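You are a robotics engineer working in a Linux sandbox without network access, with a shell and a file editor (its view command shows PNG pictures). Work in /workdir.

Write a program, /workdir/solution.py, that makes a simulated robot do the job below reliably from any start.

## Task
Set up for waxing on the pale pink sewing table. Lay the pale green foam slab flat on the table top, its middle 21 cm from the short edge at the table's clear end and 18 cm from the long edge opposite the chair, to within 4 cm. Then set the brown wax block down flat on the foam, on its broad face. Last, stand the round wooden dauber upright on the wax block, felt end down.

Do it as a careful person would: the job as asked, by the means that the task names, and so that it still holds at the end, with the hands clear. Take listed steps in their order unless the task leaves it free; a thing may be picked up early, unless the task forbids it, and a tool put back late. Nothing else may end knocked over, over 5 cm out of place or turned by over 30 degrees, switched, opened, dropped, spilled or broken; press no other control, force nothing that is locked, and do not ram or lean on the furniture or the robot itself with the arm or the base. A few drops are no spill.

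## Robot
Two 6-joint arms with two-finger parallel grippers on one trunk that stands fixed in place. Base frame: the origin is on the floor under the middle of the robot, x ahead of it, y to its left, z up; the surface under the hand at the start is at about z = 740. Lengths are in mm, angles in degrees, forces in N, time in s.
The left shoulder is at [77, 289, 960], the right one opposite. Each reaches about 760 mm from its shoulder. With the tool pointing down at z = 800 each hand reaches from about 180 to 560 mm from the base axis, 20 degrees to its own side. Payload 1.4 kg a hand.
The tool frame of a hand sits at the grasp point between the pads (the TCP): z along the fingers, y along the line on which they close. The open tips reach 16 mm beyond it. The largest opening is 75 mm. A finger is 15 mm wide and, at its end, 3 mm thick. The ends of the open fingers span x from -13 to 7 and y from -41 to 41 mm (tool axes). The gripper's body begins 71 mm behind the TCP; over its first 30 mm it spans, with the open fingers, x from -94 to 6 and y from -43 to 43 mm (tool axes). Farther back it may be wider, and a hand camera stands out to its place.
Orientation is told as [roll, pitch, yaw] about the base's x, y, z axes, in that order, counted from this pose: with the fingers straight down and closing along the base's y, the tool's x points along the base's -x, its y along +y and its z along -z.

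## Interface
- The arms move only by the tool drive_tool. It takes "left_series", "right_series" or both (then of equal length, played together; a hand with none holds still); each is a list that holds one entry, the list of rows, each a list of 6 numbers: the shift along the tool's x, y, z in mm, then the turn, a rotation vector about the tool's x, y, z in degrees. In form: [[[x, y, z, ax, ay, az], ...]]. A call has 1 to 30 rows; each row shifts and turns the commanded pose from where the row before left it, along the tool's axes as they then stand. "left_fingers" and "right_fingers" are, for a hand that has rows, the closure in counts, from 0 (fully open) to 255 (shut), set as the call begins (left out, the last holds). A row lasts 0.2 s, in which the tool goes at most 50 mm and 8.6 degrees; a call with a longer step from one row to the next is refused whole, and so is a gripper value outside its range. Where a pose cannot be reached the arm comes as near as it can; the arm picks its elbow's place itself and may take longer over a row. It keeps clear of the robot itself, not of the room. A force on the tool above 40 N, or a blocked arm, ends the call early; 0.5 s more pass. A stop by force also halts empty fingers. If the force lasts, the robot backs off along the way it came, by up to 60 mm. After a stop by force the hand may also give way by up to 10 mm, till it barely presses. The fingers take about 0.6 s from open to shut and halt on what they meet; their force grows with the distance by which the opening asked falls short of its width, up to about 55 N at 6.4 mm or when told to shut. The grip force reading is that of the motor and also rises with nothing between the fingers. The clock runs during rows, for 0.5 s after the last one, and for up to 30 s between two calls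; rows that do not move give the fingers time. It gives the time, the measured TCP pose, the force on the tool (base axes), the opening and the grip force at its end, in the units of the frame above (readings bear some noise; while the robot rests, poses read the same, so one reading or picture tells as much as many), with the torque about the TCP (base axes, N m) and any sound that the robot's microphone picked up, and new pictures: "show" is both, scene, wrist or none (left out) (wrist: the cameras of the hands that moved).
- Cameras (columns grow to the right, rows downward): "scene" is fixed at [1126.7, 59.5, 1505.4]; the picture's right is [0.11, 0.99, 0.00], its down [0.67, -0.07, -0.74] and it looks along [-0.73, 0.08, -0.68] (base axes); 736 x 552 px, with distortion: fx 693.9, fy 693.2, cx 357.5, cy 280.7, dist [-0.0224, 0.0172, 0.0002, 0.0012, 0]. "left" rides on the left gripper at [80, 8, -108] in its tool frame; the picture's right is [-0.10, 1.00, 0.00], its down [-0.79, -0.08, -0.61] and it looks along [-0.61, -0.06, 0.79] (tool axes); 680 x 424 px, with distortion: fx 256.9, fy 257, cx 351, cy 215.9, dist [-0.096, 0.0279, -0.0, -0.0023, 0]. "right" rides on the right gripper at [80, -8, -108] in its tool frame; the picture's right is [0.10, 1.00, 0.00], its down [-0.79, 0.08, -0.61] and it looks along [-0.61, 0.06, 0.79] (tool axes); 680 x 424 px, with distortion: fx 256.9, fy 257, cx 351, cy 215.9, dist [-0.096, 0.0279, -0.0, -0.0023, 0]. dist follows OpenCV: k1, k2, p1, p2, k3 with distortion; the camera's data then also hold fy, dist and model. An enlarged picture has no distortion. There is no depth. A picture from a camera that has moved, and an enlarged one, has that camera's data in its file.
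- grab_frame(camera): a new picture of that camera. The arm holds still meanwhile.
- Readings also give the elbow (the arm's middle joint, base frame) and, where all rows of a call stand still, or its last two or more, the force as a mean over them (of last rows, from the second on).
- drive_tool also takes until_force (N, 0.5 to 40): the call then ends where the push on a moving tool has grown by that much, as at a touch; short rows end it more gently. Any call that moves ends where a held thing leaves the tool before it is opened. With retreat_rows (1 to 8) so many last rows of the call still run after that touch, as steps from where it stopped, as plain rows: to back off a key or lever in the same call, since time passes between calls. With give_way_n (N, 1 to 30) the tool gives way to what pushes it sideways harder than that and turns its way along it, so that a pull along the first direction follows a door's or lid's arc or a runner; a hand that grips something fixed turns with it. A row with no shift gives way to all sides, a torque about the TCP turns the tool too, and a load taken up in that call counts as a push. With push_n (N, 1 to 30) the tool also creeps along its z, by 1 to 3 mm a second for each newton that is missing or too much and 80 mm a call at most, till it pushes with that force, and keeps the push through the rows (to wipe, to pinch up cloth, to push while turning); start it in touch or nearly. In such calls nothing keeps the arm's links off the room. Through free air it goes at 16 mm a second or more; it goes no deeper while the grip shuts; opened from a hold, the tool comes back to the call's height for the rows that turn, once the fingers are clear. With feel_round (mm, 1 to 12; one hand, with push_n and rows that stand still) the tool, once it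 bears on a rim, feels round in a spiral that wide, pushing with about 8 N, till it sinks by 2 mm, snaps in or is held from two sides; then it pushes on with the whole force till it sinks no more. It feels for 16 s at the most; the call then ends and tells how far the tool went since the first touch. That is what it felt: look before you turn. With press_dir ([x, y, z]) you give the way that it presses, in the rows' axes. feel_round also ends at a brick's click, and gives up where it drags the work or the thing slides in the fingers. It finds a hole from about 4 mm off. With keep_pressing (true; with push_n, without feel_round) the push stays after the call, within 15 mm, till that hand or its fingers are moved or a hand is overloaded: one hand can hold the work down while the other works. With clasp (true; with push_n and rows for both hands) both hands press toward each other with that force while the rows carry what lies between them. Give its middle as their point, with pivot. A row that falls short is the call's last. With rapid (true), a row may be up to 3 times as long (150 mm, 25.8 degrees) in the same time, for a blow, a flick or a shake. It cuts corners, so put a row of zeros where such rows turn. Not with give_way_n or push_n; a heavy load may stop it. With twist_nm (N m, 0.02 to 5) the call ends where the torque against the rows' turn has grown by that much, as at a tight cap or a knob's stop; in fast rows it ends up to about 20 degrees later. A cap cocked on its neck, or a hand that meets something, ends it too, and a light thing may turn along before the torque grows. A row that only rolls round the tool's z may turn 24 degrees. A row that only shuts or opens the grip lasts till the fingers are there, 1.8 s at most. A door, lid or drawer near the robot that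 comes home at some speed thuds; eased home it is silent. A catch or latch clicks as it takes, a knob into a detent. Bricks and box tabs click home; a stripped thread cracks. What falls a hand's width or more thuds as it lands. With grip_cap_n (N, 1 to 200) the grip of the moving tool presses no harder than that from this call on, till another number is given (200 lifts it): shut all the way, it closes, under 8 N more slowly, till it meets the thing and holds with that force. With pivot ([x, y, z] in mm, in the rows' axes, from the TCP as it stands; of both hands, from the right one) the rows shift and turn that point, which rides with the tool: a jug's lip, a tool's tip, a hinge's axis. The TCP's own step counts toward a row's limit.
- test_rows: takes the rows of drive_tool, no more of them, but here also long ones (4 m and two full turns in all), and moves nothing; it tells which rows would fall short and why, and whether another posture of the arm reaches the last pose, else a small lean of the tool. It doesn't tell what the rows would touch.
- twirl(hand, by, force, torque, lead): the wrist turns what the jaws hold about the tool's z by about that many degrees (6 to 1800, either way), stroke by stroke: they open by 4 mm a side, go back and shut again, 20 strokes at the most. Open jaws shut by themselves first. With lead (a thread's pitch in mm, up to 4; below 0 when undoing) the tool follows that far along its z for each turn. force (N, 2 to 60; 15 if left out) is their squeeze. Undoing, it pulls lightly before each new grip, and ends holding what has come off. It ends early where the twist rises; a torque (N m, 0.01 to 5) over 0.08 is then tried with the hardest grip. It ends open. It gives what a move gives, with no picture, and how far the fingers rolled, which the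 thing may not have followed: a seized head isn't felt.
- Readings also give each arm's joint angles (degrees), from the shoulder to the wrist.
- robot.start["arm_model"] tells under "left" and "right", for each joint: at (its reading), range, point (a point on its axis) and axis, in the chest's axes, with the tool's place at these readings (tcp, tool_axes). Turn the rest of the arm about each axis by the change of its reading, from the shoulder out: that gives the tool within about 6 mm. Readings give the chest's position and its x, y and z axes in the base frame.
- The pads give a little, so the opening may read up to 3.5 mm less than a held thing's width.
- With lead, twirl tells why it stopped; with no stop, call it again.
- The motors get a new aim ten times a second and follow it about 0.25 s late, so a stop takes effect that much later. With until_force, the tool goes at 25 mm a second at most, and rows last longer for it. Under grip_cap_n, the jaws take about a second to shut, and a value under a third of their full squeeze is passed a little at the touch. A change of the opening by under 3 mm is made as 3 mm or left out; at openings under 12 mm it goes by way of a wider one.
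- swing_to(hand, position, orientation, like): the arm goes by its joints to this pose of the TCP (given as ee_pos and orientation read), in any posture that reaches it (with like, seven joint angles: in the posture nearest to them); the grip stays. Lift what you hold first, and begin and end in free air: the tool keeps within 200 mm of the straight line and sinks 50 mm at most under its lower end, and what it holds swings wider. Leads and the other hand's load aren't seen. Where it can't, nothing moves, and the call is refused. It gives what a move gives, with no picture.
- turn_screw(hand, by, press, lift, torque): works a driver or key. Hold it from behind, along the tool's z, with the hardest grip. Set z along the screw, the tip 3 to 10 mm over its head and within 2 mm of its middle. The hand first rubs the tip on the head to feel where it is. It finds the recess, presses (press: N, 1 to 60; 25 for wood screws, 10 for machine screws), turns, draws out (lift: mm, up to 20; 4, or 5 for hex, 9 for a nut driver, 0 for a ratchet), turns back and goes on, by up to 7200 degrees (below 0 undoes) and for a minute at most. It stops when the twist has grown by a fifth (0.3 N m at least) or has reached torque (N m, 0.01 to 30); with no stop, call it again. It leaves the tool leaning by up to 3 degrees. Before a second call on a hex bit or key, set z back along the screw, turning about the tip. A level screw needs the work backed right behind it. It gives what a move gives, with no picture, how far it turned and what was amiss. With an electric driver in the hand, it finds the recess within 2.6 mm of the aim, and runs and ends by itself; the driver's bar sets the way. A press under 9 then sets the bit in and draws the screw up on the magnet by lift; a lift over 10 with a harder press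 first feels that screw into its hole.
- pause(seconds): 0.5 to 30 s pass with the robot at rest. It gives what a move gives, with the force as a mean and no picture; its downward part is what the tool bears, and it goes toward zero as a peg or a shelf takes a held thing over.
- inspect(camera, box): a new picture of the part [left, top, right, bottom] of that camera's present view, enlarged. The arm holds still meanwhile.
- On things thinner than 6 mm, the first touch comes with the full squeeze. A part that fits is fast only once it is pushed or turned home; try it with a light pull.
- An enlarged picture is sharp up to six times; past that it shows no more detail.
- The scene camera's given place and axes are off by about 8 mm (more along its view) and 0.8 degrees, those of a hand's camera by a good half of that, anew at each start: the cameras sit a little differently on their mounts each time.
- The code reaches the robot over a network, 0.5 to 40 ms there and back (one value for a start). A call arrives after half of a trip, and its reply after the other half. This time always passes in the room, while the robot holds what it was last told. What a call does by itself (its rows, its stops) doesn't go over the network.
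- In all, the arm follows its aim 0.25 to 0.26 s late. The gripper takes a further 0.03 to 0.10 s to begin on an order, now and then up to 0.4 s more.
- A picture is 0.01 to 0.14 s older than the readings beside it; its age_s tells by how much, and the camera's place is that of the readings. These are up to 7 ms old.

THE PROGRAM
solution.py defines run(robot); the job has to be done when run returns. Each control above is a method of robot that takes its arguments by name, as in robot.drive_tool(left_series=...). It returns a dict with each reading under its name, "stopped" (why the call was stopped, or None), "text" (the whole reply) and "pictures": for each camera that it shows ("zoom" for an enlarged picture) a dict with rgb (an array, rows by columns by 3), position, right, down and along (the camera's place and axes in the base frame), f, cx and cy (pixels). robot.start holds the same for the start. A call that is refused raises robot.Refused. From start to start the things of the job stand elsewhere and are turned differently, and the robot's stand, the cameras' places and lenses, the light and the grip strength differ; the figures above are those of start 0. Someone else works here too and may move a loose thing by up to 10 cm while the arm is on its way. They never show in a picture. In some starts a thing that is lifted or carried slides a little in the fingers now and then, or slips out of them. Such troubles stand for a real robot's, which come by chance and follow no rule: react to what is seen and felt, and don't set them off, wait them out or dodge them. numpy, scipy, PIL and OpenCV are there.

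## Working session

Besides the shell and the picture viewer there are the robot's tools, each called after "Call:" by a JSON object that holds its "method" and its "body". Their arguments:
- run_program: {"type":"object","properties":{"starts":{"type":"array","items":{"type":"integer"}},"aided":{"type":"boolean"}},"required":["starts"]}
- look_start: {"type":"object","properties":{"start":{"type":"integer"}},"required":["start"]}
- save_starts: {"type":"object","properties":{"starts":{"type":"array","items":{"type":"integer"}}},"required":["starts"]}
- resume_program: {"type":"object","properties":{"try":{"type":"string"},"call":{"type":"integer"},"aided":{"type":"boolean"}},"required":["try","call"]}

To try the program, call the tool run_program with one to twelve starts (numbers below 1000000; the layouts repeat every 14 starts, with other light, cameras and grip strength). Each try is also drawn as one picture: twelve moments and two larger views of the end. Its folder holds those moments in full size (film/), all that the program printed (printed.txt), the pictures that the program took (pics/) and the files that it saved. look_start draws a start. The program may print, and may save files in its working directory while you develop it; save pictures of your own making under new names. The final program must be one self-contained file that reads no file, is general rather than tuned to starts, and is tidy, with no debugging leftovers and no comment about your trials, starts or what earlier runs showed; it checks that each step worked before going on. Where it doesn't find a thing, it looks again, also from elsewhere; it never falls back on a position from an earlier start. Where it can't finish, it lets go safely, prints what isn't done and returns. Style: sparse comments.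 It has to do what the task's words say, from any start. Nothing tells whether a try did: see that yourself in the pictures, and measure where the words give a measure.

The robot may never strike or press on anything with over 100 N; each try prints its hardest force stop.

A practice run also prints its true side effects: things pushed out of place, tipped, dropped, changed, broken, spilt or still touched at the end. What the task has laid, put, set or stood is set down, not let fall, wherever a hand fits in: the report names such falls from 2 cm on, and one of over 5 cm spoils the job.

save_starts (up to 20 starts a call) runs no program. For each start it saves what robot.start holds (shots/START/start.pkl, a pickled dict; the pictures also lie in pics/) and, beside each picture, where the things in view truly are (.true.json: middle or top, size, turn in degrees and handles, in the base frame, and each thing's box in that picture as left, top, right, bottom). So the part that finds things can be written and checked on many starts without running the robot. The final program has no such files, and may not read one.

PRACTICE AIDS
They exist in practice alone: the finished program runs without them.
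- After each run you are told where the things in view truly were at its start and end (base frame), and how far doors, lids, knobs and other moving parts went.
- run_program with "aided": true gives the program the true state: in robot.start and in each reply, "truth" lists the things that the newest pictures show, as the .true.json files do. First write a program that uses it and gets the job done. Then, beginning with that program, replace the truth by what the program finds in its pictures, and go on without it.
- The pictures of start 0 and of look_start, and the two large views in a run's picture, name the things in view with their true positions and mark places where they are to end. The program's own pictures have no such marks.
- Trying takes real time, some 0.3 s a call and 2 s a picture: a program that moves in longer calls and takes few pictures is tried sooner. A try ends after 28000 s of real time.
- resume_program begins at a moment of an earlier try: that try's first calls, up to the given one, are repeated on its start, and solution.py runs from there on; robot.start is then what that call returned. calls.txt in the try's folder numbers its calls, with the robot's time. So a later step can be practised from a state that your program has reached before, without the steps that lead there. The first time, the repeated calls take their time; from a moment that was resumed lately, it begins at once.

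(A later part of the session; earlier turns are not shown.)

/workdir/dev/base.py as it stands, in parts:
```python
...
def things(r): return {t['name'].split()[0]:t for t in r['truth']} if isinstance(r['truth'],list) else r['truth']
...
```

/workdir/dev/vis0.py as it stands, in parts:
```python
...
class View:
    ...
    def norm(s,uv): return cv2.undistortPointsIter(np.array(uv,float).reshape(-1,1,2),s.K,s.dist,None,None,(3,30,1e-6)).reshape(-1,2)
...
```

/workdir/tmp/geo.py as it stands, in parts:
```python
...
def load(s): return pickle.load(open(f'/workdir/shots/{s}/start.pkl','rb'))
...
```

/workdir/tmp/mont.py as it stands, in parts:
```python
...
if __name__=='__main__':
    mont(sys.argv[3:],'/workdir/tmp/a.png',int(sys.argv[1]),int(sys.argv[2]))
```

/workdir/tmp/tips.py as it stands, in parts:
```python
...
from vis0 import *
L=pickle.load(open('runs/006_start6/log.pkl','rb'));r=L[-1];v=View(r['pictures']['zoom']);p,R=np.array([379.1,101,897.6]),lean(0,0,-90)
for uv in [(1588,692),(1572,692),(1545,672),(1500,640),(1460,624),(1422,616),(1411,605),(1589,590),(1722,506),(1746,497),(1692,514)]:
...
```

```bash
cd /workdir; mkdir -p src; cat > src/a_geometry.py <<'E'
"""Set up for waxing: foam slab on its spot, wax block on the foam, dauber on the wax.

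Lengths are in mm, angles in degrees; a pose is a 4 x 4 matrix.
"""
from itertools import product

import cv2
import numpy as np
from numpy.linalg import inv, norm
from scipy.linalg import block_diag
from scipy.ndimage import map_coordinates
from scipy.spatial.transform import Rotation

X, Y, Z = np.eye(3)
DOWN = np.diag([-1.0, 1.0, -1.0])
TOP = 740.0
FROM_SHORT_EDGE, FROM_BACK_EDGE = 210.0, 180.0
OPEN = 75.0

# The table's clear end in the table's own frame: back edge (opposite the chair), short edge,
# chair-side edge. The sewing machine stands on the other end.
OUTLINE = np.array([[900.0, 0.0], [0.0, 0.0], [68.0, -610.0], [900.0, -534.0]])
MACHINE_MIDDLE, MACHINE_SIZE = np.array([860.0, -305.0, 145.0]), np.array([500.0, 140.0, 290.0])


class Setback(Exception):
    """A step did not go as planned; the job looks again and goes on from what it sees."""


def unit(v):
    return v / np.maximum(norm(v, axis=-1, keepdims=True), 1e-9)


def turn(vector):
    vector = np.asarray(vector, float)
    matrix = Rotation.from_rotvec(vector.reshape(-1, 3), degrees=True).as_matrix()
    return matrix.reshape(vector.shape + (3,))


def about(axis, degrees):
    return turn(np.asarray(degrees, float)[..., None] * axis)


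def turn_vector(matrix):
    vector = Rotation.from_matrix(matrix.reshape(-1, 3, 3)).as_rotvec(degrees=True)
    return vector.reshape(matrix.shape[:-1])


def aligning(a, b):
    """The least turn that takes direction a to direction b."""
    axis = np.cross(a, b)
    degrees = np.degrees(np.arctan2(norm(axis, axis=-1), (a * b).sum(-1)))
    return about(unit(axis + [1e-8, 0, 0]), degrees)


def frame(position, rotation=np.eye(3)):
    position = np.asarray(position, float)
    pose = np.zeros(np.broadcast_shapes(position.shape[:-1], rotation.shape[:-2]) + (4, 4))
    pose[..., :3, :3], pose[..., :3, 3], pose[..., 3, 3] = rotation, position, 1.0
    return pose


def carry(pose, points):
    return points @ np.swapaxes(pose[..., :3, :3], -1, -2) + pose[..., None, :3, 3]


def nudged(pose, step):
    return frame(pose[..., :3, 3] + step[..., :3], turn(step[..., 3:]) @ pose[..., :3, :3])


def shifted(pose, shift):
    return frame(pose[..., :3, 3] + shift, pose[..., :3, :3])


def offset(pose, start):
    rotation = pose[..., :3, :3] @ np.swapaxes(start[..., :3, :3], -1, -2)
    return np.concatenate([pose[..., :3, 3] - start[..., :3, 3], turn_vector(rotation)], -1)


def grid(*axes):
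    return np.array(list(product(*axes)), float)


def box_distance(points, pose, size):
    beyond = np.abs((points - pose[:3, 3]) @ pose[:3, :3]) - np.asarray(size) / 2
    return norm(np.maximum(beyond, 0), axis=-1) + np.minimum(beyond.max(-1), 0)


def box_cloud(size, step):
    points = grid(*[np.linspace(-s / 2, s / 2, int(s / step) + 2) for s in size])
    return points[box_distance(points, np.eye(4), size) > -0.1]


def rounded_box(size, radius):
    fan = unit(grid(*[(0, 1)] * 3)[1:])
    octant = np.asarray(size) / 2 - radius + radius * fan
    return (grid(*[(-1, 1)] * 3)[:, None] * octant).reshape(-1, 3)


def lathe(*rings):
    around = about(Z, np.arange(0, 360, 15)) @ X
    return np.vstack([radius * around + height * Z for radius, height in rings])


def finger_cloud(gap, side):
    heights = np.arange(16.0, -57.0, -8.0)
    tails = np.interp(-heights, [-16, -2, 21, 32, 38], [-4, -21, -48, -72, -92])
    return np.array([[x, side * (gap / 2 + y), z]
                     for z, tail in zip(heights, tails)
                     for x in np.linspace(tail, 6, int((6 - tail) / 14) + 2)
                     for y in np.array([0, 0.5, 1]) * (3 + 0.5 * (16 - z))])


def hand_cloud(gap):
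    return np.vstack([finger_cloud(gap, -1), finger_cloud(gap, 1),
                      box_cloud([100, 86, 46], 22) + [-44, 0, -78],
                      box_cloud([130, 80, 120], 45) + [-70, 0, -180],
                      box_cloud([30, 40, 30], 20) + [82, 0, -113],
                      np.linspace([0, 0, -112], [60, 0, -112], 5)])


E
cat > src/b_arm.py <<'E'
class Arm:
    """Kinematics and motion of one arm. Joint angles are true ones unless named as read."""

    LAG = np.array([0.15, 0.65, 0.5, 0.35, 0.2, 0.35])
    REFERENCE = np.array([0.0, 0.0, 90.0, 0.0, 90.0, 0.0])

    def __init__(self, robot, name):
        self.robot, self.name = robot, name
        start = robot.start
        model = start["arm_model"][name]
        moving = norm(model["axis"], axis=1) > 0.5
        chest = np.array(start["chest position"])
        self.limits = np.array(model["range"])[moving]
        self.limits[2, 0] = 20.0
        self.zero = np.array(model["at"])[moving]
        self.axes = unit(np.array(model["axis"])[moving])
        self.points = np.array(model["point"])[moving] + chest
        self.tool = frame(model["tcp"] + chest, turn(turn_vector(np.array(model["tool_axes"]).T)))
        links = self.links(self.REFERENCE)
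        self.axes = np.round([link[:3, :3] @ a for link, a in zip(links, self.axes)])
        self.points = np.array([carry(link, p)[0] for link, p in zip(links, self.points)])
        self.tool, self.zero = links[-1] @ self.tool, self.REFERENCE
        self.error = np.zeros(6)
        self.play = np.zeros(6)
        self.read(start)
        self.command = self.q_read
        self.mount = inv(self.pose_read) @ camera_pose(start["pictures"][name])

    def links(self, q):
        pose, links = np.eye(4), []
        for i, (axis, point) in enumerate(zip(self.axes, self.points)):
            rotation = about(axis, q[..., i] - self.zero[i])
            pose = pose @ frame(point - rotation @ point, rotation)
            links.append(pose)
        return links

    def forward(self, q):
        return self.links(q)[-1] @ self.tool

    def inverse(self, pose):
        """Joint angles for tool poses; those out of reach end up beyond the elbow's limit."""
        base, shoulder, elbow, wrist, swivel, roll = self.points
        hub = np.array([swivel[0], swivel[1], roll[2]])
        motion = pose.reshape(-1, 4, 4) @ inv(self.tool)
        goal = carry(motion, hub)[:, 0] - base
        heading = np.degrees(np.arctan2(goal[:, 1], goal[:, 0]))
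        planar = Rotation.from_matrix(about(Z, -heading) @ motion[:, :3, :3])
        pitch, swing, spin = planar.as_euler("YZX", degrees=True).T
        foot, upper, fore, hand = np.diff([base, shoulder, elbow, wrist, hub], axis=0) @ [1, 0, 1j]
        span = norm(goal[:, :2], axis=1) + 1j * goal[:, 2] - foot
        span -= hand * np.exp(-1j * np.radians(pitch))
        cosine = (abs(span) ** 2 - abs(upper) ** 2 - abs(fore) ** 2) / (2 * abs(upper * fore))
        bend = np.arccos(np.clip(cosine, -1, 1)) - np.angle(upper / fore)
        lift = np.degrees(np.angle((upper + fore * np.exp(-1j * bend)) / span))
        bend = np.degrees(bend)
        q = np.stack([heading, lift, bend, pitch - lift - bend, swing, spin], -1)
        return (self.zero + q * self.axes.sum(1)).reshape(pose.shape[:-2] + (6,))

    def room(self, q):
        """How far the tightest joint is from its limit."""
        q = q - self.error
        return np.minimum(q - self.limits[:, 0], self.limits[:, 1] - q).min(-1)

    def read(self, reply):
        angles = Rotation.from_euler("xyz", reply[self.name + "_orientation"], degrees=True)
        self.pose_read = frame(reply[self.name + "_ee_pos"], angles.as_matrix() @ DOWN)
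        self.q_read = self.inverse(self.pose_read)
        self.gap = reply[self.name + "_finger_gap"]

    @property
    def q(self):
        return self.q_read + self.error

    @property
    def pose(self):
        return self.forward(self.q)

    def line(self, start, goal):
        """The joint path of a straight move."""
        return self.inverse(nudged(start, np.linspace(0, 1, 9)[:, None] * offset(goal, start)))

    def drive(self, rows, **options):
        reply = self.robot.drive_tool(**{self.name + "_series": [rows.tolist()]}, **options)
        self.read(reply)
        if reply["stopped"]:
            self.command, self.play = self.q_read, np.zeros(6)
        return reply["stopped"]

    def follow(self, path, pace):
        """Run along a joint path at up to pace mm a row, leading each joint by its friction."""
        path = np.vstack([self.q_read, path[1:] - self.error])
        path = np.clip(path, self.limits[:, 0] - 1, self.limits[:, 1] + 1)
        poses = self.forward(path)
        steps = offset(poses[1:], poses[:-1])
        effort = np.maximum(norm(steps[:, :3], axis=1), 6 * norm(steps[:, 3:], axis=1)) / pace
        effort = np.r_[0, np.cumsum(effort + 1e-6)]
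        share = np.linspace(0, 1, int(1.25 * effort[-1]) + 3)[1:]
        share = (share + share ** 2 * (3 - 2 * share)) / 2
        aims = np.array([np.interp(share * effort[-1], effort, joint) for joint in path.T]).T
        sag = np.clip(self.q_read - self.command + self.LAG * self.play, -2.5, 2.5)
        commands, last = [self.command], self.q_read
        for aim in aims:
            self.play = np.clip(self.play + (aim - last) / 0.15, -1, 1)
            commands.append(aim + self.LAG * self.play - sag)
            last = aim
        self.command = commands[-1]
        poses = self.forward(np.array(commands + [self.command]))
        rows = offset(inv(poses[:-1]) @ poses[1:], np.eye(4))
        for part in np.array_split(rows, (len(rows) + 29) // 30):
            stopped = self.drive(part)
            if stopped:
                raise Setback(stopped)

    def reach(self, goal, pace=12.0, within=2.0, tries=3):
        """Move straight to a pose and trim what is left; returns the distance that remains."""
        for _ in range(tries):
            self.follow(self.line(self.pose, goal), pace)
            miss = norm(offset(goal, self.pose)[:3])
            if miss < within:
                break
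        return miss

    def fingers(self, gap, force=200):
        counts = int(round(255 * (1 - gap / OPEN)))
        return self.drive(np.zeros((6, 6)), grip_cap_n=force, **{self.name + "_fingers": counts})


E
cat > src/c_vision.py <<'E'
class Table:
    """The table's clear end: where it stands, and where the foam is to lie."""

    STEP = 4.0
    CORNER = np.array([-150.0, -700.0])
    CELLS = 350
    NORMALS = unit(np.diff(OUTLINE, axis=0)) @ np.array([[0.0, 1.0], [-1.0, 0.0]])

    def __init__(self, pictures):
        """Match the outline to the bright-to-dark edges of the pictures, seen from above."""
        cells = np.indices((self.CELLS, self.CELLS)).reshape(2, -1).T * self.STEP + self.CORNER
        points = np.c_[cells, np.full(len(cells), TOP)]
        slopes = sum(picture.slopes(points, self.CELLS) for picture in pictures)
        slopes = (slopes / np.maximum(1, norm(slopes, axis=-1, keepdims=True))).astype(np.float32)
        _, yaw, _ = max(self.match(slopes, yaw, 2.5) for yaw in np.arange(0, 360, 2.0))
        self.fit, yaw, origin = max(self.match(slopes, yaw + d, 0.8) for d in np.arange(-2, 2.1, 0.25))
        self.pose = frame([*origin, TOP], about(Z, yaw))
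        inward = [FROM_BACK_EDGE, FROM_SHORT_EDGE]
        self.goal = carry(self.pose, np.r_[np.linalg.solve(self.NORMALS[:2], inward), 0])[0]

    def match(self, slopes, yaw, blur):
        rotation = about(Z, yaw)[:2, :2]
        edges = np.array([np.linspace(a, b, 150)[12:-12] for a, b in zip(OUTLINE, OUTLINE[1:])])
        edges = edges @ rotation.T / self.STEP
        low = np.floor(edges.min((0, 1))) - 1
        cells = np.round(edges - low).astype(int)
        pattern = np.zeros((*cells.max((0, 1)) + 2, 2), np.float32)
        for edge, normal in zip(cells, self.NORMALS @ rotation.T):
            pattern[edge[:, 0], edge[:, 1]] = normal
        pad = 100
        padded = np.pad(slopes, [(pad, pad), (pad, pad), (0, 0)])
        score = cv2.GaussianBlur(cv2.matchTemplate(padded, pattern, cv2.TM_CCORR), (0, 0), blur)
        best = np.unravel_index(score.argmax(), score.shape)
        origin = (np.array(best) - pad - low) * self.STEP + self.CORNER
        return float(score.max()), float(yaw), tuple(origin)

    def inset(self, points):
        """Distances inward from each of the three edges."""
        local = ((points - self.pose[:3, 3]) @ self.pose[:3, :3])[..., :2]
        return local @ self.NORMALS.T - (OUTLINE[:3] * self.NORMALS).sum(1)

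    def spots(self, step, margin):
        points = carry(self.pose, grid(np.arange(0, 590, step), np.arange(-610, 0, step), [0]))
        return points[self.inset(points).min(1) > margin]

    def machine_distance(self, points):
        return box_distance(points, self.pose @ frame(MACHINE_MIDDLE), MACHINE_SIZE)


def camera_pose(shot):
    axes = np.array([shot["right"], shot["down"], shot["along"]], float).T
    return frame(shot["position"], turn(turn_vector(axes)))


class Picture:
    """An undistorted picture whose colours are taken relative to the table top's."""

    PAD = 40

    def __init__(self, shot, camera, table_points):
        rgb = cv2.GaussianBlur(np.asarray(shot["rgb"], np.float32), (0, 0), 0.6)
        self.camera, self.f = camera, shot["f"]
        self.centre = np.array([shot["cx"], shot["cy"]]) + self.PAD
        lens = np.array([[self.f, 0, shot["cx"]], [0, shot.get("fy", self.f), shot["cy"]], [0, 0, 1]])
        plain = np.array([[self.f, 0, self.centre[0]], [0, self.f, self.centre[1]], [0, 0, 1]])
        height, width = rgb.shape[:2]
        size = (width + 2 * self.PAD, height + 2 * self.PAD)
        distortion = np.array(shot.get("dist", np.zeros(5)), float)
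        u, v = cv2.initUndistortRectifyMap(lens, distortion, None, plain, size, cv2.CV_32FC1)
        self.valid = (u >= 0) & (u <= width - 1) & (v >= 0) & (v <= height - 1)
        self.raw = cv2.remap(rgb, u, v, cv2.INTER_LINEAR, borderMode=cv2.BORDER_REPLICATE)
        self.rgb = self.raw / self.table_colour(table_points)
        self.hidden = ~self.valid | (self.rgb[..., 1] < 0.42)
        red, green, blue = np.moveaxis(self.rgb, -1, 0)
        self.tint = {"green": green - red, "brown": red - blue}
        masks = {"green": (green - red > np.maximum(0.065 * green, 0.03)) & (green > 0.3)
                 & (red > 0.75 * green) & (abs(blue / (green + 1e-3) - 0.93) < 0.1)
                 & (self.raw[..., 0] < 248),
                 "brown": (red - blue > np.maximum(0.27 * red, 0.08)) & (green < 0.89 * red)}
        self.masks = {colour: cv2.morphologyEx((mask & self.valid).astype(np.uint8), cv2.MORPH_OPEN,
                                               np.ones((3, 3))) > 0 for colour, mask in masks.items()}

    def table_colour(self, points):
        pixels = self.project(points)
        u, v = pixels[self.sample(self.valid, pixels) > 0.9].astype(int).T
        colours = (self.raw[v, u] if len(u) > 15 else self.raw[self.valid][::50]) + 1
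        colours = colours[colours[:, 1] >= 0.7 * np.percentile(colours[:, 1], 80)]
        level = np.median(colours[:, 1])
        unclipped = colours[colours.max(1) < 249]
        if len(unclipped) > 0.15 * len(colours):
            colours = unclipped
        return level * np.median(colours / colours[:, 1:2], axis=0)

    def project(self, points):
        local = (points - self.camera[:3, 3]) @ self.camera[:3, :3]
        return self.centre + self.f * local[..., :2] / np.maximum(local[..., 2:], 5.0)

    def rays(self, pixels):
        flat = (pixels - self.centre) / self.f
        return np.c_[flat, np.ones(len(flat))] @ self.camera[:3, :3].T

    @staticmethod
    def sample(image, pixels):
        return map_coordinates(image, [pixels[..., 1], pixels[..., 0]], np.float32, order=1)

    def slopes(self, points, cells):
        """The brightness gradient over a square grid of points on the table's plane."""
        pixels = self.project(points).reshape(cells, cells, 2)
        level = self.sample(self.rgb[..., 2], pixels)
        seen = cv2.erode((self.sample(self.valid, pixels) > 0.9).astype(np.uint8), np.ones((5, 5)))
        seen &= cv2.dilate(level, np.ones((5, 5))) > 0.6
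        slopes = np.dstack(np.gradient(cv2.GaussianBlur(level, (0, 0), 0.7))) / 0.06
        return seen[..., None] * slopes / np.maximum(1, norm(slopes, axis=-1, keepdims=True))

    def hull(self, points):
        pixels = self.project(points)
        return pixels[cv2.convexHull(pixels.astype(np.float32), returnPoints=False)[:, 0]]

    def silhouette(self, parts):
        """The mask of convex parts, and the share of them that lies on the canvas."""
        mask = np.zeros(self.valid.shape, np.uint8)
        canvas = np.float32([[0, 0], [1, 0], [1, 1], [0, 1]]) * np.float32(mask.shape[::-1])
        shown = whole = 1e-6
        for part in parts:
            if carry(inv(self.camera), part)[:, 2].min() < 8:
                return np.zeros(mask.shape, bool), 0.0
            hull = self.hull(part).astype(np.float32)
            cv2.fillConvexPoly(mask, np.round(hull * 16).astype(np.int32), 1, shift=4)
            shown += cv2.intersectConvexConvex(hull, canvas)[0]
            whole += cv2.contourArea(hull)
        return mask > 0, shown / whole

    def outside(self, parts, pixels):
        """Signed distances of pixels from the outline of convex parts."""
        distances = []
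        for part in parts:
            hull = self.hull(part)
            normals = unit(np.roll(hull, -1, 0) - hull)[:, ::-1] * [1, -1]
            distances.append((pixels @ normals.T - (hull * normals).sum(1)).max(1))
        return np.min(distances, axis=0)

    def drop_edge_band(self, table):
        """The table's wooden edge is as brown as the wax; treat it as unknown ground."""
        v, u = np.nonzero(self.masks["brown"])
        eye, rays = self.camera[:3, 3], self.rays(np.c_[u, v])
        start = table.inset(eye)
        with np.errstate(divide="ignore", invalid="ignore"):
            depth = -start / (table.inset(eye + rays) - start)
            height = eye[2] + depth * rays[:, 2:]
        band = ((start < 0) & (depth > 0) & (height < TOP + 1)).any(1)
        self.masks["brown"][v[band], u[band]] = False
        self.hidden[v[band], u[band]] = True

    def rim(self, blob, colour, hidden):
        """Sub-pixel outline points of a blob, and which of them border on open background."""
        contours = cv2.findContours(blob.astype(np.uint8), cv2.RETR_EXTERNAL, cv2.CHAIN_APPROX_NONE)[0]
        contours = [contour[:, 0].astype(float) for contour in contours]
        points = np.vstack(contours)
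        normals = np.vstack([unit(np.roll(c, -3, 0) - np.roll(c, 3, 0))[:, ::-1] * [-1, 1]
                             for c in contours])
        stride = len(points) // 160 + 1
        points, normals = points[::stride], normals[::stride]
        across = points[:, None] + normals[:, None] * np.arange(-3, 4.1, 0.5)[:, None]
        profile = self.sample(self.tint[colour], across)
        inner, outer = profile[:, :4].max(1, keepdims=True), profile[:, -3:].mean(1, keepdims=True)
        filled = np.clip(2 * (profile - outer) / np.maximum(inner - outer, 1e-3) - 0.5, 0, 1)
        filled[:, :2] = 1
        free = (self.sample(hidden, across[:, -3:]).max(1) < 0.3) & (outer < 0.5 * inner)[:, 0]
        shift = np.where(free, 0.5 * filled.sum(1) - 2.9, -1.0)
        return points + normals * shift[:, None], free

    def fingertip(self, expected):
        """The pixel of a dark fingertip near the expected one, if it stands out cleanly."""
        left, top = np.round(expected).astype(int) - [30, 34]
        patch = self.rgb[top:top + 80, left:left + 60, 0]
        patch = cv2.resize(patch, None, fx=4, fy=4, interpolation=cv2.INTER_CUBIC)
        dark = patch < (np.percentile(patch[-60:], 10) + np.median(patch[:160])) / 2
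        labels = cv2.connectedComponents(dark.astype(np.uint8))[1]
        if not labels[-1].any():
            return None
        v, u = np.nonzero(labels == np.bincount(labels[-1][labels[-1] > 0]).argmax())
        v, first = v - v.min(), v.min()
        widths = np.array([(v == row).sum() for row in (12, 32, 64)]) / 4
        if first < 8 or (abs(widths - [5.5, 11, 18]) > [2.5, 3.5, 5]).any():
            return None
        return np.array([left + (u[v < 6].mean() + 0.5) / 4 - 0.5, top + first / 4 - 0.5])


class Thing:
    """A thing's shape, and what is known of its pose."""

    def __init__(self, name, colour, size, parts, stances, give):
        self.name, self.colour, self.size, self.parts = name, colour, np.array(size, float), parts
        self.stances, self.give = stances, give
        self.round = size[0] == size[1]
        self.cloud = lathe((19, -33), (18, -15), (16, 0), (16, 15), (16, 27), (6, 33)) \
            if self.round else box_cloud(size, 12)
        self.pose = None
        self.fresh = False

    @property
    def middle(self):
        return self.pose[:3, 3]

    @property
    def tilt(self):
        up = self.pose[2, 2] if self.round else abs(self.pose[2, 2])
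        return np.degrees(np.arccos(np.clip(up, -1, 1)))

    @property
    def foot(self):
        return carry(self.pose, self.cloud)[:, 2].min()

    def placed(self, pose):
        return [carry(pose, part) for part in self.parts]

    def depth(self, rotation):
        """How far the thing reaches below its middle when turned so."""
        return -(rotation[..., 2, :] @ self.cloud.T).min(-1)

    def covers(self, point, margin=0.0):
        """Whether a point lies over the thing's level top, by a margin."""
        local = (np.r_[point[:2], self.middle[2]] - self.middle) @ self.pose[:3, :3]
        return self.tilt < 20 and bool((abs(local[:2]) < self.size[:2] / 2 - margin).all())

    def like(self, pose, other):
        """Of the poses that look the same as this one, the nearest to the other."""
        if self.round:
            return frame(pose[:3, 3], aligning(other[:3, 2], pose[:3, 2]) @ other[:3, :3])
        twins = [pose @ np.diag([a, b, a * b, 1]) for a, b in grid((1, -1), (1, -1))]
        return max(twins, key=lambda twin: (twin * other)[:3, :3].sum())


def make_things():
    flat = about(Z, np.arange(0, 180, 15))
    edgewise = np.vstack([flat @ about(X, 90), flat @ about(Y, 90)])
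    lying = about(Z, np.arange(0, 360, 20)) @ about(Y, 93)
    wood = [lathe((17.9, -21.5), (17.9, -15.3), (8.7, -8.7)), lathe((8.7, -9), (8.7, 7)),
            lathe((8.7, 6.2), (15.8, 17.2), (15.8, 27.1), (9.5, 29.9), (1, 32))]
    return (Thing("foam slab", "green", [220, 92, 22], [rounded_box([220.5, 92.5, 22], 3.5)], flat, 1.2),
            Thing("wax block", "brown", [70, 45, 22], [rounded_box([69.4, 44.7, 22], 3.7)],
                  np.vstack([flat, edgewise]), 0.5),
            Thing("dauber", "brown", [38, 38, 66], wood,
                  np.vstack([[np.eye(3), about(X, 180)], lying]), 0.5))


class Sighting:
    """A thing's shape fitted to the outline of its colour in one picture."""

    def __init__(self, picture, thing, guess, taken):
        self.picture, self.thing, self.pose = picture, thing, guess
        self.mask = picture.masks[thing.colour] & ~taken
        self.hidden = (picture.hidden & ~self.mask) | taken
        self.rate()

    def rate(self):
        self.shape, shown = self.picture.silhouette(self.thing.placed(self.pose))
        area = self.shape.sum()
        self.overlap = self.visible = 0.0
        if area < 40:
            return
        left, top, width, height = cv2.boundingRect(self.shape.astype(np.uint8))
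        pad = int(0.4 * np.sqrt(area))
        self.window = np.s_[max(top - pad, 0):top + height + pad, max(left - pad, 0):left + width + pad]
        shape, mask = self.shape[self.window], self.mask[self.window]
        labels = cv2.connectedComponents(mask.astype(np.uint8))[1]
        self.blob = np.isin(labels, np.unique(labels[shape & mask]))
        exposed = shape & ~self.hidden[self.window]
        self.visible = shown * exposed.sum() / area
        self.overlap = (shape & mask).sum() / max((exposed | self.blob).sum(), 1)

    def refine(self, spread):
        """Fit the pose; spread is a square root of the covariance of the guess."""
        guess, thing, picture = self.pose, self.thing, self.picture
        prior, step = inv(spread), np.zeros(6)
        for scales in ((30, 20, 12, 8, 5, 3), (3, 2, 1.5, 1, 1, 1)):
            if self.overlap < 0.05:
                return self
            blob = np.zeros_like(self.mask)
            blob[self.window] = self.blob
            rim, free = picture.rim(blob, thing.colour, self.hidden)
            noise = np.hypot(0.6, thing.give * 0.5 * picture.f / norm(offset(guess, picture.camera)[:3]))
            trust = np.sqrt(min(1.0, 25 / len(rim))) / noise
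            for scale in scales:
                trials = nudged(guess, step + 0.02 * np.vstack([np.zeros(6), np.eye(6)]))
                misfit, *others = [picture.outside(thing.placed(t), rim) for t in trials]
                weight = trust * (free | (misfit > 0)) / np.hypot(1, misfit / (scale * noise))
                slope = (np.array(others) - misfit).T / 0.02 * weight[:, None]
                misfit = misfit * weight
                change = -np.linalg.solve(slope.T @ slope + prior.T @ prior,
                                          slope.T @ misfit + prior.T @ prior @ step)
                step = step + change
            self.pose = nudged(guess, step)
            self.rate()
        basis, root = np.linalg.qr(np.vstack([slope, 1e-6 * np.eye(6)]))
        floor = root * thing.give * np.array([1, 1, 1, 1.2, 1.2, 1.2])
        whiten = inv(np.linalg.cholesky(np.eye(6) + floor @ floor.T))
        self.root = whiten @ root
        self.rest = whiten @ (basis[:-6].T @ misfit + root @ change)
        self.strain = norm(prior @ step)
        return self

    def good(self, visible):
        return self.overlap > 0.78 and self.visible > visible and hasattr(self, "root")

    def misfit(self, camera, pose):
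        """How badly a camera pose and a pose of the thing explain this sighting, in sigmas."""
        seen = self.picture.camera @ inv(camera) @ pose
        return self.root @ offset(seen, self.thing.like(self.pose, seen)) + self.rest


E
cat > src/d_world.py <<'E'
class World:
    """One Kalman filter over the cameras' errors, the joints' errors and the things' poses."""

    JOINT_ERROR = [1.0, 2.0, 2.0, 2.5, 1.6, 3.5]
    MOUNT_ERROR = [4.5, 4.5, 5.5, 0.5, 0.5, 0.5]
    BACKLASH = 0.17
    TIP = np.array([5.0, 39.7, 16.0])

    def __init__(self, robot, arms, things):
        self.robot, self.arms, self.things = robot, arms, things
        blocks = {"scene": [12.0] * 3 + [0.7] * 3}
        for name in arms:
            blocks[name, "joints"] = self.JOINT_ERROR
            blocks[name, "backlash"] = [self.BACKLASH] * 6
            blocks[name, "mount"] = self.MOUNT_ERROR
        blocks.update({thing: [1.0] * 6 for thing in things})
        self.part = {key: slice(6 * i, 6 * i + 6) for i, key in enumerate(blocks)}
        self.cov = np.diag(np.concatenate(list(blocks.values())) ** 2)
        self.state = np.zeros(len(self.cov))
        self.scene = camera_pose(robot.start["pictures"]["scene"])
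        self.last_q = {name: arm.q_read for name, arm in arms.items()}
        self.tips_seen = dict.fromkeys(product(arms, (-1, 1)), 0)
        self.table = None
        self.shots = []
        self.held = self.holder = self.in_hand = None
        for name, arm in arms.items():
            joints, truth = self.part[name, "joints"], arm.pose
            self.accept(self.solve(lambda s: offset(arm.forward(arm.q_read + s[joints]), truth)[:3] / 6,
                                   [(name, "joints")]))

    def camera(self, name, state, q_read=None):
        if name == "scene":
            return nudged(self.scene, state[self.part["scene"]])
        arm = self.arms[name]
        q = (arm.q_read if q_read is None else q_read) + self.joint_error(name, state)
        return arm.forward(q) @ nudged(arm.mount, state[self.part[name, "mount"]])

    def joint_error(self, name, state):
        return state[self.part[name, "joints"]] + state[self.part[name, "backlash"]]

    @staticmethod
    def camera_keys(name):
        return ["scene"] if name == "scene" else [(name, k) for k in ("joints", "backlash", "mount")]

    def slope(self, function, state, keys):
        value = function(state)
        slope = np.zeros((len(value), len(state)))
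        for i in np.r_[tuple(self.part[key] for key in keys)]:
            trial = state.copy()
            trial[i] += 0.01
            slope[:, i] = (function(trial) - value) / 0.01
        return value, slope

    def solve(self, misfit, keys):
        """An iterated Kalman update: the new state and covariance, and how surprising it was."""
        state = self.state
        for _ in range(3):
            value, slope = self.slope(misfit, state, keys)
            news = slope @ (state - self.state) - value
            weight = inv(slope @ self.cov @ slope.T + np.eye(len(value)))
            gain = self.cov @ slope.T @ weight
            state = self.state + gain @ news
        cov = self.cov - gain @ slope @ self.cov
        return state, (cov + cov.T) / 2, news @ weight @ news

    def accept(self, update):
        self.state, self.cov, _ = update
        for thing in self.things:
            if thing.pose is not None:
                thing.pose = nudged(thing.pose, self.state[self.part[thing]])
            self.state[self.part[thing]] = 0
        for name, arm in self.arms.items():
            arm.error = self.joint_error(name, self.state)

    def reset(self, thing, pose, spread):
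        part = self.part[thing]
        self.cov[part, :] = self.cov[:, part] = 0
        self.cov[part, part] = np.diag(np.square(spread))
        thing.pose = pose

    def age_backlash(self, name):
        """What was learnt of a joint's backlash fades as that joint moves."""
        q, part = self.arms[name].q_read, self.part[name, "backlash"]
        keep = np.exp(-abs(q - self.last_q[name]).max() / 30)
        self.last_q[name] = q
        self.state[part] *= keep
        self.cov[part, :] *= keep
        self.cov[:, part] *= keep
        self.cov[part, part] += (1 - keep ** 2) * self.BACKLASH ** 2 * np.eye(6)

    def picture(self, name, shot, q_read=None):
        ground = self.table.spots(15, 30) if self.table else \
            grid(range(300, 650, 15), range(-150, 250, 15), [TOP])
        return Picture(shot, self.camera(name, self.state, q_read), ground)

    def remember(self, name, shot):
        self.shots.append((name, shot, self.arms[name].q_read if name in self.arms else None))

    def locate_table(self):
        self.table = Table([self.picture(*shot) for shot in self.shots])

    def see_fingertips(self, name, picture):
        arm, part = self.arms[name], self.part[name, "mount"]
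        for side in (-1, 1):
            tip = self.TIP * [1, side, 1] + side * Y * (arm.gap - OPEN) / 2

            def pixel(state):
                local = carry(inv(nudged(arm.mount, state[part])), tip)[0]
                return picture.centre + picture.f * local[:2] / local[2]

            seen = picture.fingertip(pixel(self.state)) if self.tips_seen[name, side] < 4 else None
            if seen is not None:
                update = self.solve(lambda s: (pixel(s) - seen) / 1.0, [(name, "mount")])
                if update[2] < 14:
                    self.accept(update)
                    self.tips_seen[name, side] += 1

    def level_under(self, thing, point):
        """The height of what would bear the thing at this point."""
        below = self.things[:self.things.index(thing)]
        return max([TOP] + [b.middle[2] + b.size[2] / 2 for b in below
                            if b.pose is not None and b is not self.held and b.covers(point)])

    def search(self, picture, thing, taken, spread):
        """Fit the thing, in any way that it can rest, to the blobs of its colour on the table."""
        mask = (picture.masks[thing.colour] & ~taken).astype(np.uint8)
        _, _, stats, middles = cv2.connectedComponentsWithStats(mask)
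        eye, guesses = picture.camera[:3, 3], []
        levels = {TOP} | {self.level_under(thing, b.middle) for b in self.things if b.pose is not None}
        for area, ray in zip(stats[1:, cv2.CC_STAT_AREA], picture.rays(middles[1:])):
            for level, rotation in product(levels, thing.stances):
                depth = (level + thing.depth(rotation) - eye[2]) / min(ray[2], -1e-3)
                point = eye + depth * ray
                share = area * (depth / picture.f) ** 2 / norm(ray) / thing.size.prod() ** (2 / 3)
                if (depth > 50 and 0.2 < share < 4 and self.table.inset(point).min() > -40
                        and abs(self.level_under(thing, point) - level) < 5):
                    guesses.append(Sighting(picture, thing, frame(point, rotation), taken))
        guesses = sorted(guesses, key=lambda s: -s.overlap * min(s.visible, 0.7))[:6]
        return [guess.refine(spread) for guess in guesses if guess.overlap > 0.3]

    def sight(self, picture, thing, taken, doubt):
        if thing is self.held:
            tool = self.holder.pose
            axes = block_diag(tool[:3, :3], tool[:3, :3])
            sighting = Sighting(picture, thing, tool @ self.in_hand, taken)
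            sighting.refine(axes * [6, 1, 6, 1.5, 8, 1.5])
            return sighting if sighting.good(0.3) else None
        spread = np.diag(np.hypot([60, 60, 4, 4, 4, 40], doubt))
        found = []
        if thing.pose is not None:
            found = [Sighting(picture, thing, thing.pose, taken).refine(spread)]
            if found[0].good(0.35) and found[0].overlap > 0.85 and found[0].strain < 3:
                return found[0]
        found = [s for s in found + self.search(picture, thing, taken, spread) if s.good(0.55)]
        return max(found, key=lambda s: s.overlap - 0.01 * s.strain, default=None)

    def fuse(self, name, sighting):
        """Add a sighting to the filter; one that does not fit means that the thing has moved."""
        thing = sighting.thing
        keys = self.camera_keys(name) + [thing]

        def misfit(state):
            return sighting.misfit(self.camera(name, state), nudged(thing.pose, state[self.part[thing]]))

        if thing.pose is not None:
            update = self.solve(misfit, keys)
            if update[2] < 25:
                self.accept(update)
                return True
        if sighting.visible < 0.55:
            return False
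        pose = self.camera(name, self.state) @ inv(sighting.picture.camera) @ sighting.pose
        stance = max(thing.stances, key=lambda s: (thing.like(pose, frame(Z, s))[2, :3] @ s[2]))
        twin = thing.like(pose, frame(Z, stance))
        rotation = aligning(twin[:3, :3] @ stance[2], Z) @ twin[:3, :3]
        level = self.level_under(thing, pose[:3, 3])
        firm = [0.5, 0.4, 0.4] if level == TOP else [1.5, 1.5, 1.5]
        self.reset(thing, frame(np.r_[pose[:2, 3], level + thing.depth(rotation)], rotation),
                   [100, 100, *firm, 40])
        update = self.solve(misfit, keys)
        if update[2] > 14:
            self.reset(thing, pose, [100, 100, 8, 15, 15, 40])
            update = self.solve(misfit, keys)
        self.accept(update)
        return True

    def look(self, name, shot=None):
        """Take in a picture from one camera; returns the things that it showed."""
        shot = shot or self.robot.grab_frame(camera=name)["pictures"][name]
        arm = self.arms.get(name)
        if arm:
            self.age_backlash(name)
        picture = self.picture(name, shot)
        if arm:
            if not self.held:
                self.see_fingertips(name, picture)
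            picture.camera = self.camera(name, self.state)
            fingers = [carry(arm.pose, finger_cloud(arm.gap, side)) for side in (-1, 1)]
            picture.hidden |= picture.silhouette(fingers)[0]
        picture.drop_edge_band(self.table)
        if self.held:
            self.held.pose = self.holder.pose @ self.in_hand
        slope = self.slope(lambda s: offset(self.camera(name, s), picture.camera), self.state,
                           self.camera_keys(name))[1]
        doubt = np.sqrt(np.diag(slope @ self.cov @ slope.T))
        doubt[:3] += 3 * doubt[3:].max()

        shapes = {t: picture.silhouette(t.placed(t.pose))[0] for t in self.things if t.pose is not None}
        sightings = {}
        for thing in self.things[:0:-1] * 2 + self.things[:1]:
            taken = np.zeros(picture.valid.shape, np.uint8)
            for other, shape in shapes.items():
                if other is not thing and other.colour == "brown":
                    taken |= cv2.dilate(shape.astype(np.uint8), np.ones((5, 5)))
            taken = (taken > 0) & ~picture.masks["green"]
            sightings[thing] = self.sight(picture, thing, taken, doubt)
            if sightings[thing]:
                shapes[thing] = sightings[thing].shape
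            elif thing is not self.held:
                shapes.pop(thing, None)
        seen = set()
        for thing in self.things:
            sighting = sightings[thing]
            if sighting and thing is self.held and arm is self.holder:
                self.in_hand = inv(sighting.picture.camera @ inv(self.camera(name, self.state))
                                   @ arm.pose) @ sighting.pose
                seen.add(thing)
            elif sighting and thing is not self.held and self.fuse(name, sighting):
                thing.fresh = True
                seen.add(thing)
        return seen


E
cat > tmp/t1.py <<'E'
import sys,pickle,time,json
exec(''.join(open(f'/workdir/src/{n}.py').read() for n in ('a_geometry','b_arm','c_vision','d_world')))
np.set_printoptions(precision=1,suppress=True,linewidth=200)
class RB: pass
def tr(truth):
    T={}
    for t in truth:
        if 'corners' in t:T['foam slab']=np.array(t['centre'])
        elif 'wax' in t['name']:T['wax block']=np.array(t['centre'])
        elif t['name']=='felt dauber':T['dauber']=np.array(t['centre'])
        elif 'table' in t['name']:T['goal']=np.array(t['top'])+[-104,-182,0]
    return T
def boot(start):
    rb=RB();rb.start=start;arms={n:Arm(rb,n) for n in('left','right')};th=make_things();w=World(rb,arms,th)
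    w.remember('scene',start['pictures']['scene']);w.locate_table();return w
if __name__=='__main__':
  for s in map(int,sys.argv[1:]):
    t0=time.time();st=pickle.load(open(f'/workdir/shots/{s}/start.pkl','rb'));w=boot(st);t1=time.time()
    T=tr(sum([json.load(open(f'/workdir/shots/{s}/pics/000_{c}.true.json'))['things'] for c in('scene','left','right')],[]))
    g0=w.table.goal-T['goal'];f0=w.table.fit
    seen=[''.join(sorted(t.name[0] for t in w.look(c,st['pictures'][c]))) for c in('scene','left','right')];t2=time.time()
    w.remember('left',st['pictures']['left']);w.remember('right',st['pictures']['right']);w.locate_table()
    print(s,seen,g0[:2],round(f0),(w.table.goal-T['goal'])[:2],round(w.table.fit),*[(t.middle-T[t.name]) if t.pose is not None and t.name in T else None for t in w.things],[int(t.tilt) for t in w.things if t.pose is not None],sum(w.tips_seen.values()),'%.1f %.1f'%(t1-t0,t2-t1))
E
python3 tmp/t1.py 0 1 2 3
```

```text
0 ['dfw', 'f', 'dfw'] [-6.1  4.3] 232 [-2.4  6.9] 310 [2.2 8.5 0.1] [-0.7 10.  -0.1] [0.  6.9 4.8] [0, 0, 92] 2 2.9 1.7
1 ['dfw', 'dfw', 'dw'] [-34.4  -8.1] 290 [-2.1  1.3] 328 [0.7 2.  0. ] [0.5 1.4 0.1] [4.1 0.8 0. ] [0, 0, 179] 2 2.9 1.2
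2 ['dfw', 'd', 'fw'] [-13.7   0.5] 205 [6.5 3.2] 221 [ 47.2 -52.8 -15.4] [ 5.6  3.6 -0. ] [-194.2   85.6   36.6] [19, 0, 86] 3 2.8 2.0
3 ['dfw', 'fw', 'dfw'] [34.  11.1] 190 [-1.5  3.2] 276 [0.2 0.3 0. ] [-3.5  3.5 -0.1] [-2.3  1.   0.1] [0, 0, 179] 2 2.9 1.2
```

```bash
cd /workdir; cat > tmp/dbg.py <<'E'
from t1 import *
TILES=[]
def overlay(s,label=''):
    p=s.picture;im=np.clip(p.rgb[...,::-1]*190,0,255).astype(np.uint8);hs=[p.hull(x) for x in s.thing.placed(s.pose)];A=np.vstack(hs);c=(A.min(0)+A.max(0))/2;r=min(max(np.ptp(A,axis=0))*.7+8,330);k=110/r
    M=np.array([[k,0,110-k*c[0]],[0,k,110-k*c[1]]]);t=cv2.warpAffine(im,M,(220,220))
    m=cv2.warpAffine(s.mask.astype(np.uint8),M,(220,220),flags=cv2.INTER_NEAREST);cv2.drawContours(t,cv2.findContours(m,cv2.RETR_LIST,cv2.CHAIN_APPROX_NONE)[0],-1,(255,128,0),1)
    hd=cv2.warpAffine(s.hidden.astype(np.uint8),M,(220,220),flags=cv2.INTER_NEAREST)>0;t[hd,0]=np.clip(t[hd,0].astype(int)+60,0,255)
    for h in hs: cv2.polylines(t,[np.clip((h*k+M[:,2])*16,-1e5,1e5).astype(np.int32)],True,(0,0,255),1,cv2.LINE_AA,4)
    cv2.putText(t,label,(2,12),0,.42,(0,0,200),1)
    cv2.putText(t,'o%.2f v%.2f s%.1f k%.2f t%d'%(s.overlap,s.visible,getattr(s,'strain',-1),getattr(s,'slack',-1),np.degrees(np.arccos(np.clip(s.pose[2,2],-1,1)))),(2,214),0,.42,(0,0,200),1)
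    TILES.append(t)
def flush(cols=8):
    while len(TILES)%cols:TILES.append(np.zeros((220,220,3),np.uint8))
    cv2.imwrite('/workdir/tmp/a.png',np.vstack([np.hstack(TILES[i:i+cols]) for i in range(0,min(len(TILES),cols*6),cols)]))
LAB=['']
def watch():
    f=World.fuse
    def fuse(self,name,s):
        overlay(s,LAB[0]+' '+name+' '+s.thing.name[:4]);return f(self,name,s)
    World.fuse=fuse
if __name__=='__main__':
    watch()
    for s in map(int,sys.argv[1:]):
        st=pickle.load(open(f'/workdir/shots/{s}/start.pkl','rb'));w=boot(st);LAB[0]=str(s)
        for c in('scene','left','right'): w.look(c,st['pictures'][c])
    flush()
E
cd tmp; python3 dbg.py 0 1 2 3
```

```text
(no output)
```

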